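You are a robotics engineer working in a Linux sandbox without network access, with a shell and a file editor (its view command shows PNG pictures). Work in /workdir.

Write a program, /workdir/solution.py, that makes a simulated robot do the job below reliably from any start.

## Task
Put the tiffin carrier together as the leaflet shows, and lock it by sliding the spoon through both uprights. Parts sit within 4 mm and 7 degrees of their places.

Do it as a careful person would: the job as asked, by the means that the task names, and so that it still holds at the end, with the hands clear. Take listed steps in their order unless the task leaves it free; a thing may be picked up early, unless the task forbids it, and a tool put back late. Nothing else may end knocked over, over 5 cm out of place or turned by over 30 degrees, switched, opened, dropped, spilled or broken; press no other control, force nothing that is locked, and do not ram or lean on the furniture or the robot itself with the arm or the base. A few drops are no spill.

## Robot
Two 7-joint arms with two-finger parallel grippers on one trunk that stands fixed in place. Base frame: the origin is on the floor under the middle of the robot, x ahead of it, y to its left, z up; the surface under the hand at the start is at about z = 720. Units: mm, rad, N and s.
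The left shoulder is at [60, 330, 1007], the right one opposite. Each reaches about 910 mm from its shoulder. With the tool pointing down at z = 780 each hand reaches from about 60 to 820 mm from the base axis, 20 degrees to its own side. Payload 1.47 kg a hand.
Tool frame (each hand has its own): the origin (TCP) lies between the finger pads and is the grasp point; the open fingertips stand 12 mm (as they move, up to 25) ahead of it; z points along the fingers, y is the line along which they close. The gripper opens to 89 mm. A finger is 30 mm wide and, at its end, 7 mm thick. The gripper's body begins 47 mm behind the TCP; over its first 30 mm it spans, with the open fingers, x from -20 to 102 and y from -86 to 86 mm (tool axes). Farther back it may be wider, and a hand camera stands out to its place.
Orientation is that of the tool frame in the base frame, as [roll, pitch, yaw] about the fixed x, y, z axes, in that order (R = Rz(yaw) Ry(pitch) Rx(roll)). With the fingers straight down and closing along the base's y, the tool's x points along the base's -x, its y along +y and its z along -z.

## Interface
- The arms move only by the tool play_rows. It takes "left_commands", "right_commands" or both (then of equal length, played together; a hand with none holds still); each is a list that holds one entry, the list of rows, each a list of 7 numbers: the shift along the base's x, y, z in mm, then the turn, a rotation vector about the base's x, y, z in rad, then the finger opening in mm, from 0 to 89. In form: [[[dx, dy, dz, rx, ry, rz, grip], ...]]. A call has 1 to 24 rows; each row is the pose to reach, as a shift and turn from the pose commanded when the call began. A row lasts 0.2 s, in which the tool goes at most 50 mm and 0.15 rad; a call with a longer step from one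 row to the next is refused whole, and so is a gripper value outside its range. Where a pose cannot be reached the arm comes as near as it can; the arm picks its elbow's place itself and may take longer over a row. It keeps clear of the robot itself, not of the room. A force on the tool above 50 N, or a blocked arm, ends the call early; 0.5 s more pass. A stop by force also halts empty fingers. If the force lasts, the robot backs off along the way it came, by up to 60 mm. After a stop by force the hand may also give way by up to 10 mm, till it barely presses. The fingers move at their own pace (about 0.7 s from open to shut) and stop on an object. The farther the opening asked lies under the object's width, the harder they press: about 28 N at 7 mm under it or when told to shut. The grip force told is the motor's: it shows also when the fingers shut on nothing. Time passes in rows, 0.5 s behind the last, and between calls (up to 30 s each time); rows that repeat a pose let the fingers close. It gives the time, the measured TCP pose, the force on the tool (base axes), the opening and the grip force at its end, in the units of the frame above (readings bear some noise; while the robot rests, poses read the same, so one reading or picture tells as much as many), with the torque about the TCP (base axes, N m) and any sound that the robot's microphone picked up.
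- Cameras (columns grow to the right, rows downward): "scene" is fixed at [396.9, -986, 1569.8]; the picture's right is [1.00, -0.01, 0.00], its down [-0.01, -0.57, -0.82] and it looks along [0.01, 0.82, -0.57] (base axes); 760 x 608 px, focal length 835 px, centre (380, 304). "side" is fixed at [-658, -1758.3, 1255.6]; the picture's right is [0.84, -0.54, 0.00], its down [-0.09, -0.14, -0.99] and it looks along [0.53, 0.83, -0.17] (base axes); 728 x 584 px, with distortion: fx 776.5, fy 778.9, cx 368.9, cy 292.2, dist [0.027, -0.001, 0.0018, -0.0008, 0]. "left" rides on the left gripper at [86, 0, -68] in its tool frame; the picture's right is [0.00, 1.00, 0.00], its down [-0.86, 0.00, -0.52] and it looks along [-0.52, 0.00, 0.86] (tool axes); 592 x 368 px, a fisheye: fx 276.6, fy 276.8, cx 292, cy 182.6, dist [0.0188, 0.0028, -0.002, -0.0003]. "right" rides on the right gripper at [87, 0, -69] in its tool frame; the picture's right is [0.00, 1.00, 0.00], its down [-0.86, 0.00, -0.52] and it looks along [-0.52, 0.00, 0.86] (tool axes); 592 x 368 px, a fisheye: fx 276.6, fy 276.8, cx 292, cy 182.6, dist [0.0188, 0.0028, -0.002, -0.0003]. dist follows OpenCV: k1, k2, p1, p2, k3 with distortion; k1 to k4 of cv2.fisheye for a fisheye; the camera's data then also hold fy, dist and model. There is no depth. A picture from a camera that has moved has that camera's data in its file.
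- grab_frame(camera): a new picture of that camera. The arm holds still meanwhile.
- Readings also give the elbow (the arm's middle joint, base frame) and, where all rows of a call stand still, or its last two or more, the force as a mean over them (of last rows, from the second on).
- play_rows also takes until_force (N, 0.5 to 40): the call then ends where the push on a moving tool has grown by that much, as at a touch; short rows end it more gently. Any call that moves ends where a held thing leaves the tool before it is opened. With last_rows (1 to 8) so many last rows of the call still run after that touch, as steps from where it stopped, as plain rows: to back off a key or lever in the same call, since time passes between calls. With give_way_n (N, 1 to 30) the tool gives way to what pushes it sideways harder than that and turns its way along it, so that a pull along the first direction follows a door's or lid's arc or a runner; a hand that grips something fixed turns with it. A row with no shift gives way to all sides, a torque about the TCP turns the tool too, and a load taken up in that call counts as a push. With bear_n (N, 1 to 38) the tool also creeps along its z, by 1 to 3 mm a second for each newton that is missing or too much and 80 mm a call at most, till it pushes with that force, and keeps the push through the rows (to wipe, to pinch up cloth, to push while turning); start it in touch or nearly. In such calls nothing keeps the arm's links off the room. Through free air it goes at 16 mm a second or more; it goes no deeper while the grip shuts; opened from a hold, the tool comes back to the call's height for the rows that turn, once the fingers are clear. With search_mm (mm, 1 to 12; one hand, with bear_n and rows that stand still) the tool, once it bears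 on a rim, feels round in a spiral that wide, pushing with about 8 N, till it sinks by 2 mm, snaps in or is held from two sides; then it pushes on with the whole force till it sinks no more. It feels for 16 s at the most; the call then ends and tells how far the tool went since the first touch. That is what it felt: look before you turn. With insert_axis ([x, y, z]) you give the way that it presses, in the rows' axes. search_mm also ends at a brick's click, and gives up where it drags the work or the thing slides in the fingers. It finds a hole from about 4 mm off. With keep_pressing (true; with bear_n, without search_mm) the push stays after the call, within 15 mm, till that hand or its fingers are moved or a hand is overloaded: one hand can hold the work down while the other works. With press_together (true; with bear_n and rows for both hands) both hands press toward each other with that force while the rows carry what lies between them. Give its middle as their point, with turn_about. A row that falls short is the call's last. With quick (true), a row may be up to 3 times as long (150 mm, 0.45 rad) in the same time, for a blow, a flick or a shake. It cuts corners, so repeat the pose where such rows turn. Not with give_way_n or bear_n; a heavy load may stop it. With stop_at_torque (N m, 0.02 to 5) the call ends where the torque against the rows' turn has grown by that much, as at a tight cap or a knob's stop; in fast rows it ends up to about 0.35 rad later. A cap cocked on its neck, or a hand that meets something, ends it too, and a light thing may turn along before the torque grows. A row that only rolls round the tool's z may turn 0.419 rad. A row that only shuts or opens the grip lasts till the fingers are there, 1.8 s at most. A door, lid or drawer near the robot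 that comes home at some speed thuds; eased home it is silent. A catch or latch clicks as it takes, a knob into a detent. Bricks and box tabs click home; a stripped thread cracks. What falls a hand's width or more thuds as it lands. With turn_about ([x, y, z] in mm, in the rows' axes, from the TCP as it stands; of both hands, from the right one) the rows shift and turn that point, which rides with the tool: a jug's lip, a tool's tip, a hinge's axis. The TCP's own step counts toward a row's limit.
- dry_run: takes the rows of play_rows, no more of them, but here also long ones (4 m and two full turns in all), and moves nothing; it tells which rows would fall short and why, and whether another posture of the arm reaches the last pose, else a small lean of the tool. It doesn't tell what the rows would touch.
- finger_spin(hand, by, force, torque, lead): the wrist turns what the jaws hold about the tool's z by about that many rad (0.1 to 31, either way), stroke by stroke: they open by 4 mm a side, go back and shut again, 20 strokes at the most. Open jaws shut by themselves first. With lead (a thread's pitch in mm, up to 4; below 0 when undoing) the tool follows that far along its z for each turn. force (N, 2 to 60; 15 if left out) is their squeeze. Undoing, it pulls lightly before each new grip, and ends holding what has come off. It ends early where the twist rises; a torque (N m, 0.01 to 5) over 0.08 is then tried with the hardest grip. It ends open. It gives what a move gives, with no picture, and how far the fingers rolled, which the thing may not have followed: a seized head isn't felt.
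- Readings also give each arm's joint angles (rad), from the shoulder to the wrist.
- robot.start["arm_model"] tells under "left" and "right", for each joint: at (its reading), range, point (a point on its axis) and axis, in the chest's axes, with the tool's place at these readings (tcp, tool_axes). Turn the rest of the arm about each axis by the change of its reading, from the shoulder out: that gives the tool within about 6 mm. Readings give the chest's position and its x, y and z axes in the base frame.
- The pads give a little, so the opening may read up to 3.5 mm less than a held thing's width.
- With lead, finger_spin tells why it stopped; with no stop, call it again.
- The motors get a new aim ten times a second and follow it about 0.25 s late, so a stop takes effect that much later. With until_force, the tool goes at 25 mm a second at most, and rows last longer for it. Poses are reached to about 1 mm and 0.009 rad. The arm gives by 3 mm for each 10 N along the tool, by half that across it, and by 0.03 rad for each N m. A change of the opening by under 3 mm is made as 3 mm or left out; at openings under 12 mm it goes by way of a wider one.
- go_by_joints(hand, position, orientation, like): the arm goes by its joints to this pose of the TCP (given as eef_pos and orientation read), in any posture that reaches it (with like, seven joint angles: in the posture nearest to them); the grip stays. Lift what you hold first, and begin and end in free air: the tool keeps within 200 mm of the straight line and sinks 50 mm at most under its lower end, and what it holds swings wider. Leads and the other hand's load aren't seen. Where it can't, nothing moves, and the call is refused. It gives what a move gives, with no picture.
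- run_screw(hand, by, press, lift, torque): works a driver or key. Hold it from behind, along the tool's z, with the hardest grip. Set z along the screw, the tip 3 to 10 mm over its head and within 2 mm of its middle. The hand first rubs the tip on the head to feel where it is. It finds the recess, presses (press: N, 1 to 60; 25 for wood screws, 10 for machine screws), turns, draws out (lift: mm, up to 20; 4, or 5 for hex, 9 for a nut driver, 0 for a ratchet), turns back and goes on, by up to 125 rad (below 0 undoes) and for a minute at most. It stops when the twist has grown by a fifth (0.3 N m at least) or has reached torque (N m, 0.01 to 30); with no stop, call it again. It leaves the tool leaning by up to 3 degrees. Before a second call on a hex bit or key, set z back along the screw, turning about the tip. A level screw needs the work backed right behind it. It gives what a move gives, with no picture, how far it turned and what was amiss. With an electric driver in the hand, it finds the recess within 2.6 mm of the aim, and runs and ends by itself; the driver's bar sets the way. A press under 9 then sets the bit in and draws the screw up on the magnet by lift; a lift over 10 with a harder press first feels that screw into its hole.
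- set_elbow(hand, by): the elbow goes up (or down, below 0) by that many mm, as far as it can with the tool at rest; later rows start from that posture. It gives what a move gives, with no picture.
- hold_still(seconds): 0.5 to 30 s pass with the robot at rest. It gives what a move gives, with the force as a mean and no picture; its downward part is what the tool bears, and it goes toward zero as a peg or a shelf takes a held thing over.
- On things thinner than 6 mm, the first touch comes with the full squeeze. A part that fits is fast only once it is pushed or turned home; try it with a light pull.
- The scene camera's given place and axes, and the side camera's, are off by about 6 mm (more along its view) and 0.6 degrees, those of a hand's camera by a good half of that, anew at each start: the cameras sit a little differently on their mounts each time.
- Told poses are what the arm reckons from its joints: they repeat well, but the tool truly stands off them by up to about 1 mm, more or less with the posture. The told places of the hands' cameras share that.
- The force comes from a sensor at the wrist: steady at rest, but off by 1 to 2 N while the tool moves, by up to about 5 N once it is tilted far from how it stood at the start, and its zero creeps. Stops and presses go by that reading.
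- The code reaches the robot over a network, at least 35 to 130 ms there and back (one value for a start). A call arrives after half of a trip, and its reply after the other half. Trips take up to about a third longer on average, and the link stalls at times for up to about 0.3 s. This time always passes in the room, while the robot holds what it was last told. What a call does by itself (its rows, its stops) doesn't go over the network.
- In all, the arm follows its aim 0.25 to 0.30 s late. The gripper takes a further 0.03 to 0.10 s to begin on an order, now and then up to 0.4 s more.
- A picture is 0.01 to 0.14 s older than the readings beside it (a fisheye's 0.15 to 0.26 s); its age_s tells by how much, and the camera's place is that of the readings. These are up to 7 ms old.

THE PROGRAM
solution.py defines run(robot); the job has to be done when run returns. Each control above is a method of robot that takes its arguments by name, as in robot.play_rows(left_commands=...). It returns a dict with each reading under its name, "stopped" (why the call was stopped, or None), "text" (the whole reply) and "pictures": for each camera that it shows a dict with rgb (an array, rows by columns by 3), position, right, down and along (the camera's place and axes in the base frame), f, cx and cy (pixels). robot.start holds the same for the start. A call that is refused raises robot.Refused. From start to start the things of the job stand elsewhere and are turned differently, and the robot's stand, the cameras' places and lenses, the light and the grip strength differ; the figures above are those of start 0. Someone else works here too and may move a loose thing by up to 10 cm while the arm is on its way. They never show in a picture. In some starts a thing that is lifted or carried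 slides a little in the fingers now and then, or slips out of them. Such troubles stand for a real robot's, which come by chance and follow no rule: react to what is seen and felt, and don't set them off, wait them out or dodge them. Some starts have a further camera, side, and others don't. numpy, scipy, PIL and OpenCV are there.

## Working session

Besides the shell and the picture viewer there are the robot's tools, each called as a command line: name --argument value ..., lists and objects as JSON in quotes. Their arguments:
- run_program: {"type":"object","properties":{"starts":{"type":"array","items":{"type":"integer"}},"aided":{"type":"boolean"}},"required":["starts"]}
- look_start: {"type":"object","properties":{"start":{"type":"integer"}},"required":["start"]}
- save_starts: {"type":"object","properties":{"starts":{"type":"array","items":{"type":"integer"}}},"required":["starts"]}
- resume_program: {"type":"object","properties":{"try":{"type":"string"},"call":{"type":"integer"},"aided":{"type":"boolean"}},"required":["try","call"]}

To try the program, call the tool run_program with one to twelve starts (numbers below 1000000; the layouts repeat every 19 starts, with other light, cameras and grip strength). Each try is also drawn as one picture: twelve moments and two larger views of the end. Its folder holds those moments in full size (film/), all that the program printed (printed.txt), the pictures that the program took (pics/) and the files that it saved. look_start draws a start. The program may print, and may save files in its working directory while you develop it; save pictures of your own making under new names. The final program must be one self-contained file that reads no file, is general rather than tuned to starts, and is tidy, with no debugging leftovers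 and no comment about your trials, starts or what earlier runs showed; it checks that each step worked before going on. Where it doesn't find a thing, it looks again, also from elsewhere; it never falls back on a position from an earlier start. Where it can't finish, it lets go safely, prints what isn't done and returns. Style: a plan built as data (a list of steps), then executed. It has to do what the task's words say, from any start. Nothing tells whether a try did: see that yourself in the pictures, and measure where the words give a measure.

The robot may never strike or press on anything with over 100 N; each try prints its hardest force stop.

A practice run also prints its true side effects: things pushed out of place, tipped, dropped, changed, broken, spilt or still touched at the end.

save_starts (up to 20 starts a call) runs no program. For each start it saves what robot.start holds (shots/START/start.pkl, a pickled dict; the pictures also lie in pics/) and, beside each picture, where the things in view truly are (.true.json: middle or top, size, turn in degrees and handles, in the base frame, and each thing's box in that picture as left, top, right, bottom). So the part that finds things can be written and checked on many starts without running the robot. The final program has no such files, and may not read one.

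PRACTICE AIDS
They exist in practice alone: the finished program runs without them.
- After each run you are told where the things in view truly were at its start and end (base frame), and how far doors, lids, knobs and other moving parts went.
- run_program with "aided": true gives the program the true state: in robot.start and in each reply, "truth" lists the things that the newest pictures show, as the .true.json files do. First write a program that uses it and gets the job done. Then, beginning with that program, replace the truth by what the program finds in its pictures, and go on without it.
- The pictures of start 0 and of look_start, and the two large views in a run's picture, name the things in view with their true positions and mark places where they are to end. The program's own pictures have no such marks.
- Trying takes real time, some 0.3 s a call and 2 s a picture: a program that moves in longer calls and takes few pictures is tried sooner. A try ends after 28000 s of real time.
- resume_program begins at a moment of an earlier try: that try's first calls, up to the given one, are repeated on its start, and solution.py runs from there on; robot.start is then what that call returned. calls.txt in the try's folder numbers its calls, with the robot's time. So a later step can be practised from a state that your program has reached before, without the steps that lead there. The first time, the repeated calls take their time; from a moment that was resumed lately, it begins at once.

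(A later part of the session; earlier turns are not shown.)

```bash
cd /workdir; awk '/STEP spoon/{f=1} f' runs/026_start154/log.txt | cut -c1-215 | grep -v "check \[" | head -84; echo; grep -B5 -A3 "not between" runs/026_start153/log.txt | cut -c1-200; grep "home \|let go" runs/026_start152/log.txt | cut -c1-150
```

```text
213 484s ######## STEP spoon
214 490s    TRUE spoon at [530.0 201.0 744.0 -90.0 0.0] [741.0, 747.0] tool [300 560 1060] w 43.9
215 490s === grasp spoon right [77.3 0.0 6.0] [-0.15 -0.00 -0.99] [0.99 -0.00 -0.15] twin 0
220 508s spot spoon [61] True 1:0.81[0.83 0.75]118 1:0.36[0.48 0.25]109 0:0.81[0.83 0.75]118 last 0.81[0.83 0.75]118 [529.5 201.7 745.6] -89.8 err [-0.5 0.7 0.0] yaw 0.2 tilt 0.0/0
223 514s spot spoon [62] True  last 0.80[0.80 0.75]81 [529.5 202.3 745.6] -89.9 err [-0.5 1.3 0.0] yaw 0.1 tilt 0.0/0
226 519s    TRUE spoon in tool [-73.9 -0.5 18.8 0.1 0.0] [766.0, 772.0] tool [529 125 776] w 26.4
227 519s hold [63] spoon kept 0.80[0.79 0.75]69 slid 0.80[0.79 0.75]69 NEW [-75.1 -0.0 16.8] [0.0 -8.2 0.0] cant -0 w 26.4 err [-0.5 0.9 0.5] yaw -0.1 tilt 0.5/0
230 526s hold [64] spoon kept 0.72[0.63 0.76]69 slid 0.72[0.63 0.76]69  [-75.1 -0.0 16.8] [0.0 -8.2 0.0] cant -0 w 26.4 err [-1.1 0.2 1.2] yaw -0.3 tilt 0.2/1
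232 529s hold [65] spoon kept 0.66[0.57 0.69]69 slid 0.66[0.58 0.69]69  [-75.1 -0.0 16.8] [0.0 -8.2 0.0] cant -0 w 26.4 err [-0.5 0.3 0.4] yaw -0.4 tilt 0.1/1
232 529s spot carrier [65] True 1:0.60[0.66 0.54]674 0:0.60[0.67 0.54]674 last 0.60[0.67 0.54]674 [331.7 54.2 720.1] 106.2 err [0.7 1.2 0.1] yaw 0.2 tilt 0.0/0
232 529s spot carrier [64, 65] True  last 0.57[0.59 0.55]1397 [331.4 53.6 720.1] 106.2 err [0.4 0.6 0.1] yaw 0.2 tilt 0.0/0
237 555s    TRUE spoon in tool [-89.1 182.5 224.3 -96.6 1.0] [892.0, 900.0] tool [497 123 1030] w 88.8
238 555s watcher [497.2 123.6 1030.1] 23 0.59[0.63 0.55]676 [0.4 0.1 1.4 0.0 -0.0 -0.0]
240 555s hold [67, 68] spoon kept 0.61[0.55 0.65]153 slid 0.62[0.58 0.64]153 NEW [-74.3 -0.8 17.7] [-0.0 -9.4 -0.5] cant -2 w 26.4 err [0.4 -0.4 -0.0] yaw -0.4 tilt 1.0/1
240 555s align 0.57[0.59 0.55]1505 0.48[0.28 0.57]205 [331.0 53.2] 105.7 err [0.1 0.2 0.1] yaw -0.3 tilt 0.0/0
241 559s    TRUE spoon in tool [-74.0 0.3 19.4 -0.2 0.0] [893.0, 901.0] tool [401 -196 904] w 26.4
242 560s hold_still  [] [401.4 -196.1 904.2] F [0.20 0.40 -0.40] w 26.4
244 565s hold_still  [] [396.2 -178.3 903.5] F [0.20 0.40 -0.60] w 26.4
246 565s hold [69, 70] spoon kept 0.65[0.61 0.66]156 slid 0.66[0.60 0.69]156 NEW [-76.4 -2.9 17.7] [-0.1 -8.0 -2.1] cant -2 w 26.4 err [2.2 2.7 0.8] yaw -2.0 tilt 1.4/0
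246 565s align 0.57[0.58 0.55]1631 0.54[0.45 0.58]276 [331.1 53.3] 105.8 err [0.1 0.3 0.2] yaw -0.2 tilt 0.0/0
248 571s hold_still  [] [396.7 -179.5 905.5] F [0.20 0.70 -0.50] w 26.4
250 575s hold_still  [] [393.2 -167.3 905.3] F [0.90 -1.70 -0.10] w 26.4
250 575s PRINT Setback: the spoon has met an upright.
253 585s    TRUE spoon in tool [688.5 37.3 54.7 8.3 1.0] [1000.0, 1010.0] tool [300 560 1060] w 88.8
254 585s hold [71] spoon kept 0.21[0.10 0.63]69 slid 0.66[0.66 0.59]68 NEW [-74.0 -0.1 13.9] [-0.0 -7.4 -0.4] cant -5 w 26.4 err [0.1 -1.3 4.2] yaw -0.5 tilt 0.9/1
255 587s    TRUE spoon in tool [-74.4 -0.4 19.7 -0.0 1.0] [1000.0, 1010.0] tool [402 -198 1014] w 26.4
257 591s hold [72] spoon kept 0.53[0.43 0.59]68 slid 0.63[0.52 0.69]69  [-74.0 -0.1 13.9] [-0.0 -7.4 -0.4] cant -5 w 26.4 err [0.1 -1.2 4.0] yaw -0.4 tilt 0.1/2
259 594s hold [73] spoon kept 0.53[0.44 0.58]68 slid 0.65[0.51 0.77]69 NEW [-74.5 0.2 17.6] [0.0 -9.1 0.2] cant -0 w 26.4 err [-0.4 -0.0 0.8] yaw 0.2 tilt 1.8/2
259 594s spot carrier [73] True 1:0.61[0.63 0.59]772 0:0.63[0.62 0.62]768 last 0.63[0.62 0.62]768 [330.0 53.5 720.2] 105.8 err [-0.9 0.5 0.2] yaw 0.8 tilt 0.0/0
259 594s spot carrier [72, 73] True  last 0.59[0.60 0.58]1436 [330.7 53.7 720.2] 105.9 err [-0.3 0.7 0.2] yaw 0.9 tilt 0.0/0
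264 621s    TRUE spoon in tool [-90.4 181.5 224.9 -96.6 1.0] [892.0, 899.0] tool [497 124 1030] w 88.8
265 621s watcher [496.5 123.8 1030.2] 23 0.61[0.64 0.57]674 [0.9 0.1 0.8 0.0 -0.0 -0.0]
267 621s hold [75, 76] spoon kept 0.66[0.60 0.68]153 slid 0.66[0.60 0.68]153 NEW [-74.3 -0.1 18.6] [0.0 -9.9 0.0] cant -1 w 26.4 err [0.3 -0.5 -0.3] yaw -0.4 tilt 0.9/1
267 621s align 0.59[0.59 0.58]1551 0.51[0.38 0.58]247 [330.9 53.5] 105.7 err [-0.1 0.5 0.2] yaw 0.7 tilt 0.0/0
268 625s    TRUE spoon in tool [-73.9 0.7 19.9 0.4 1.0] [893.0, 900.0] tool [401 -196 904] w 26.4
269 626s hold_still  [] [401.2 -196.2 903.9] F [0.60 0.30 -0.30] w 26.4
271 631s hold_still  [] [395.4 -177.7 903.7] F [0.50 0.50 -0.60] w 26.4
273 631s hold [77, 78] spoon kept 0.64[0.60 0.65]157 slid 0.66[0.60 0.70]156 NEW [-76.5 -2.2 18.6] [-0.1 -8.6 -1.6] cant -2 w 26.4 err [1.2 2.6 -0.1] yaw -2.0 tilt 1.4/1
273 631s align 0.59[0.59 0.58]1680 0.53[0.44 0.58]311 [330.9 53.6] 105.7 err [-0.1 0.6 0.2] yaw 0.7 tilt 0.0/0
275 637s hold_still  [] [396.6 -179.4 905.7] F [0.80 0.40 -0.70] w 26.4
277 641s hold_still  [] [393.3 -167.8 905.7] F [0.80 -1.30 -0.20] w 26.4
277 641s PRINT Setback: the spoon has met an upright.
280 651s    TRUE spoon in tool [688.6 37.3 56.9 7.3 1.0] [999.0, 1009.0] tool [300 560 1060] w 88.8
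281 651s hold [79] spoon kept 0.27[0.14 0.62]70 slid 0.72[0.72 0.66]69 NEW [-74.9 0.0 17.7] [0.0 -8.9 0.1] cant -1 w 26.4 err [-0.3 0.7 1.4] yaw 0.3 tilt 0.6/1
282 653s    TRUE spoon in tool [-73.7 -0.1 20.5 -0.3 1.0] [999.0, 1009.0] tool [401 -198 1014] w 26.4
284 657s hold [80] spoon kept 0.65[0.58 0.67]69 slid 0.65[0.58 0.67]69  [-74.9 0.0 17.7] [0.0 -8.9 0.1] cant -1 w 26.4 err [-0.8 -0.3 1.4] yaw -0.2 tilt 0.3/1
286 660s hold [81] spoon kept 0.60[0.46 0.75]69 slid 0.61[0.46 0.77]69  [-74.9 0.0 17.7] [0.0 -8.9 0.1] cant -1 w 26.4 err [0.0 -0.0 1.1] yaw -0.3 tilt 0.3/1
286 660s spot carrier [81] True 1:0.55[0.58 0.53]773 0:0.46[0.47 0.44]737 last 0.46[0.47 0.44]737 [328.4 57.4 720.0] 106.2 err [-1.6 0.4 0.0] yaw 1.2 tilt 0.0/0
286 660s spot carrier [80, 81] True  last 0.53[0.56 0.51]1441 [329.3 58.1 720.0] 105.7 err [-0.7 1.1 0.0] yaw 0.7 tilt 0.0/0
291 686s    TRUE spoon in tool [-91.7 181.6 225.4 -96.8 1.0] [891.0, 900.0] tool [495 128 1030] w 88.8
292 686s watcher [495.1 128.2 1030.0] 23 0.59[0.61 0.56]676 [0.9 0.0 1.0 -0.0 -0.0 0.0]
294 686s hold [83, 84] spoon kept 0.53[0.42 0.69]153 slid 0.63[0.58 0.65]153 NEW [-73.5 0.1 19.4] [0.0 -10.9 0.2] cant -1 w 26.4 err [0.5 -1.0 0.1] yaw -0.2 tilt 1.9/1
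294 686s align 0.53[0.55 0.51]1554 0.52[0.40 0.56]211 [329.6 57.7] 105.3 err [-0.4 0.7 0.0] yaw 0.3 tilt 0.0/0
295 692s    TRUE spoon in tool [-74.0 -0.3 20.9 -0.1 1.0] [893.0, 901.0] tool [398 -192 904] w 26.4
296 693s hold_still  [] [397.7 -192.0 903.7] F [0.20 0.30 -0.40] w 26.4
298 698s hold_still  [] [392.4 -173.2 903.6] F [0.50 0.70 -0.50] w 26.4
300 698s hold [85, 86] spoon kept 0.59[0.53 0.63]156 slid 0.60[0.54 0.63]156 NEW [-76.6 -1.7 20.1] [-0.1 -9.4 -1.3] cant -1 w 26.4 err [0.4 3.6 -0.3] yaw -1.1 tilt 1.5/1
300 698s align 0.53[0.54 0.52]1697 0.51[0.41 0.58]271 [329.5 57.6] 105.2 err [-0.5 0.6 0.1] yaw 0.2 tilt 0.0/0
302 704s hold_still  [] [393.5 -176.8 905.4] F [0.60 0.20 -0.90] w 26.4
304 708s hold_still  [] [390.0 -164.2 905.3] F [0.50 -1.10 -0.20] w 26.4
304 708s PRINT Setback: the spoon has met an upright.
307 718s    TRUE spoon in tool [685.4 36.5 54.5 6.5 1.0] [1000.0, 1010.0] tool [300 560 1060] w 88.8
308 718s hold [87] spoon kept 0.39[0.25 0.59]70 slid 0.77[0.79 0.68]69 NEW [-74.1 -0.0 16.3] [-0.0 -8.8 -0.2] cant -3 w 26.4 err [-0.4 -0.4 3.6] yaw 0.2 tilt 0.8/1
309 720s    TRUE spoon in tool [-73.5 -0.1 21.0 -0.4 1.0] [1000.0, 1010.0] tool [398 -195 1014] w 26.4
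311 724s hold [88] spoon kept 0.57[0.51 0.57]69 slid 0.64[0.54 0.70]70  [-74.1 -0.0 16.3] [-0.0 -8.8 -0.2] cant -3 w 26.4 err [-0.5 -1.0 3.1] yaw 0.1 tilt 0.1/2
313 727s hold [89] spoon kept 0.49[0.37 0.60]69 slid 0.56[0.40 0.76]70  [-74.1 -0.0 16.3] [-0.0 -8.8 -0.2] cant -3 w 26.4 err [-0.1 -0.4 3.4] yaw 0.1 tilt 0.1/2
313 727s spot carrier [89] True 1:0.55[0.58 0.52]711 0:0.56[0.59 0.52]717 last 0.56[0.59 0.52]717 [329.0 58.0 720.1] 105.7 err [-1.0 0.0 0.1] yaw 0.7 tilt 0.0/0
313 727s spot carrier [88, 89] True  last 0.53[0.58 0.49]1389 [329.4 58.6 720.1] 105.9 err [-0.6 0.6 0.1] yaw 0.9 tilt 0.0/0
318 753s    TRUE spoon in tool [-90.4 181.4 226.1 -96.7 2.0] [888.0, 899.0] tool [495 128 1030] w 88.8
319 753s watcher [495.1 128.7 1030.1] 23 0.57[0.61 0.53]674 [0.7 -0.5 1.0 -0.0 -0.0 0.0]
321 753s hold [91, 92] spoon kept 0.54[0.47 0.60]153 slid 0.64[0.62 0.63]154 NEW [-73.7 0.3 20.4] [0.0 -11.4 0.2] cant -2 w 26.4 err [0.1 -0.5 -0.9] yaw 0.4 tilt 2.5/2
321 753s align 0.53[0.58 0.48]1502 0.48[0.32 0.55]193 [329.4 57.9] 105.2 err [-0.6 -0.1 0.1] yaw 0.2 tilt 0.0/0
322 759s    TRUE spoon in tool [-73.8 -0.3 22.0 -0.1 1.0] [893.0, 901.0] tool [398 -192 904] w 26.4
323 760s hold_still  [] [397.6 -192.2 904.2] F [0.40 0.40 -0.80] w 26.4
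325 764s hold_still  [] [392.7 -173.8 903.4] F [0.60 0.40 -0.20] w 26.4
327 764s hold [93, 94] spoon kept 0.61[0.56 0.64]155 slid 0.61[0.55 0.65]157 NEW [-73.9 0.2 20.6] [0.0 -11.4 0.1] cant -2 w 26.4 err [-0.4 0.0 -1.0] yaw 0.2 tilt 0.2/1
327 764s align 0.54[0.56 0.51]1648 0.50[0.39 0.58]254 [329.5 57.9] 105.2 err [-0.5 -0.1 0.1] yaw 0.2 tilt 0.0/0
328 768s hold_still  [] [392.7 -173.8 903.4] F [0.60 0.50 -0.20] w 26.4
330 772s hold_still  [] [389.4 -161.6 904.0] F [0.70 -0.10 -0.10] w 26.4
332 772s hold [95, 96] spoon kept 0.62[0.57 0.62]153 slid 0.62[0.55 0.65]156 NEW [-74.6 0.4 21.0] [0.0 -11.2 0.3] cant -2 w 26.4 err [-1.1 0.9 -0.6] yaw 0.3 tilt 0.1/1
337 781s hold [97, 98] spoon kept 0.64[0.59 0.65]154 slid 0.64[0.56 0.69]159 NEW [-74.7 0.5 20.7] [0.1 -11.1 0.5] cant -0 w 26.4 err [-0.4 0.4 0.2] yaw 0.6 tilt 0.2/1
339 786s hold_still  [] [361.2 -58.1 904.5] F [0.60 0.50 0.00] w 26.4
341 790s hold_still  [] [357.6 -48.0 904.1] F [0.40 0.00 -0.20] w 26.4
343 790s hold [99, 100] spoon kept 0.66[0.61 0.66]150 slid 0.65[0.62 0.66]150 NEW [-74.7 0.1 20.6] [0.0 -11.0 0.2] cant 0 w 26.4 err [-1.0 0.8 -0.3] yaw -0.2 tilt 0.3/0

177 423s === grasp handle left [0.0 0.0 64.0] [0.00 -0.00 -1.00] [1.00 0.00 0.00] twin 0
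178 429s    TRUE handle at [574.0 -63.0 756.0 -156.0 0.0] [720.0, 793.0] tool [573 -62 1014] w 43.1
181 437s spot handle [50] True 1:0.71[0.76 0.64]325 1:0.20[0.16 0.23]365 0:0.71[0.76 0.64]325 last 0.71[0.76 0.64]325 [573.2 -63.8 720.0] 23.5 err [-0.8 -0.8 0.3] yaw -0.5 tilt 0.0/0
182 441s    TRUE handle at [614.0 -114.0 756.0 -157.0 0.0] [720.0, 793.0] tool [573 -64 834] w 43.1
184 444s spot handle [51] False  last 0.08[0.08 0.06]367 [573.2 -63.8 720.0] 23.5 err [-40.8 50.2 0.3] yaw 0.5 tilt 0.0/0
184 444s PRINT Setback: the handle is not between the fingers.
189 452s spot handle [52, 53] False  last 0.06[0.06 0.06]396 [573.2 -63.8 720.0] 23.5 err [-40.8 50.2 0.3] yaw 0.5 tilt 0.0/0
189 452s spot handle [52, 53] True 1:0.68[0.65 0.70]378 1:0.25[0.25 0.22]428 3:0.19[0.14 0.26]467 0:0.06[0.06 0.06]396 last 0.06[0.06 0.06]396 [613.8 -115.1 720.0] 23.1 err [-0.2 -1.1 0.3] yaw 0.1 til
194 473s spot handle [54, 55] True 1:0.70[0.65 0.73]380 1:0.29[0.26 0.31]457 5:0.22[0.20 0.23]452 0:0.70[0.65 0.73]380 last 0.70[0.65 0.73]380 [613.8 -113.7 720.0] 23.2 err [-0.2 0.3 0.3] yaw 0.2 tilt
49 144s let go [-0.0 -0.9 3.1] TRULY [-0.6 -1.3 4.0] yaw 0 tilt 0
56 155s home deep tin False [-0.09 5.21 0.19] TRULY [-0.6 -1.3 4.0] yaw 0 tilt 0
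89 230s let go [0.4 -0.5 3.4] TRULY [0.3 -0.9 4.0] yaw 1 tilt 0
96 241s home deep tin False [-0.58 4.88 0.21] TRULY [0.3 -0.9 4.0] yaw 1 tilt 0
129 318s let go [0.2 -0.6 4.2] TRULY [0.0 0.0 4.0] yaw 0 tilt 0
136 330s home deep tin True [-0.03 0.49 0.01] TRULY [0.0 0.0 4.0] yaw 0 tilt 0
166 398s let go [0.1 -0.5 59.5] TRULY [0.3 -1.0 60.0] yaw -1 tilt 0
173 409s home medium tin True [-0.00 1.34 0.00] TRULY [0.3 -1.0 60.0] yaw -1 tilt 0
203 479s let go [-0.3 -0.7 106.1] TRULY [0.0 0.0 106.0] yaw -1 tilt 0
210 490s home shallow tin True [-0.30 1.19 0.02] TRULY [0.3 -1.0 106.0] yaw -1 tilt 0
242 564s let go [-0.5 -1.5 142.2] TRULY [-0.6 -1.3 142.0] yaw -61 tilt 0
249 574s home lid True [-0.51 1.81 0.02] TRULY [-0.6 -1.3 142.0] yaw -61 tilt 0
281 646s let go [0.2 0.0 150.7] TRULY [0.0 0.0 151.7] yaw -1 tilt 0
288 656s home handle True [0.11 0.70 0.01] TRULY [0.0 0.0 150.7] yaw -1 tilt 0
344 775s let go [18.4 -0.0 177.8] TRULY [17.7 0.5 178.6] yaw 0 tilt 1
353 792s home spoon True [1.65 1.24 0.01] TRULY [18.7 0.8 175.6] yaw 0 tilt 0
```

```bash
cd /workdir && wc -l src/*.py
```

```text
  441 src/a_geometry.py
  274 src/b_vision.py
  198 src/c_parts.py
  233 src/d_hand.py
  686 src/e_job.py
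 1832 total
```

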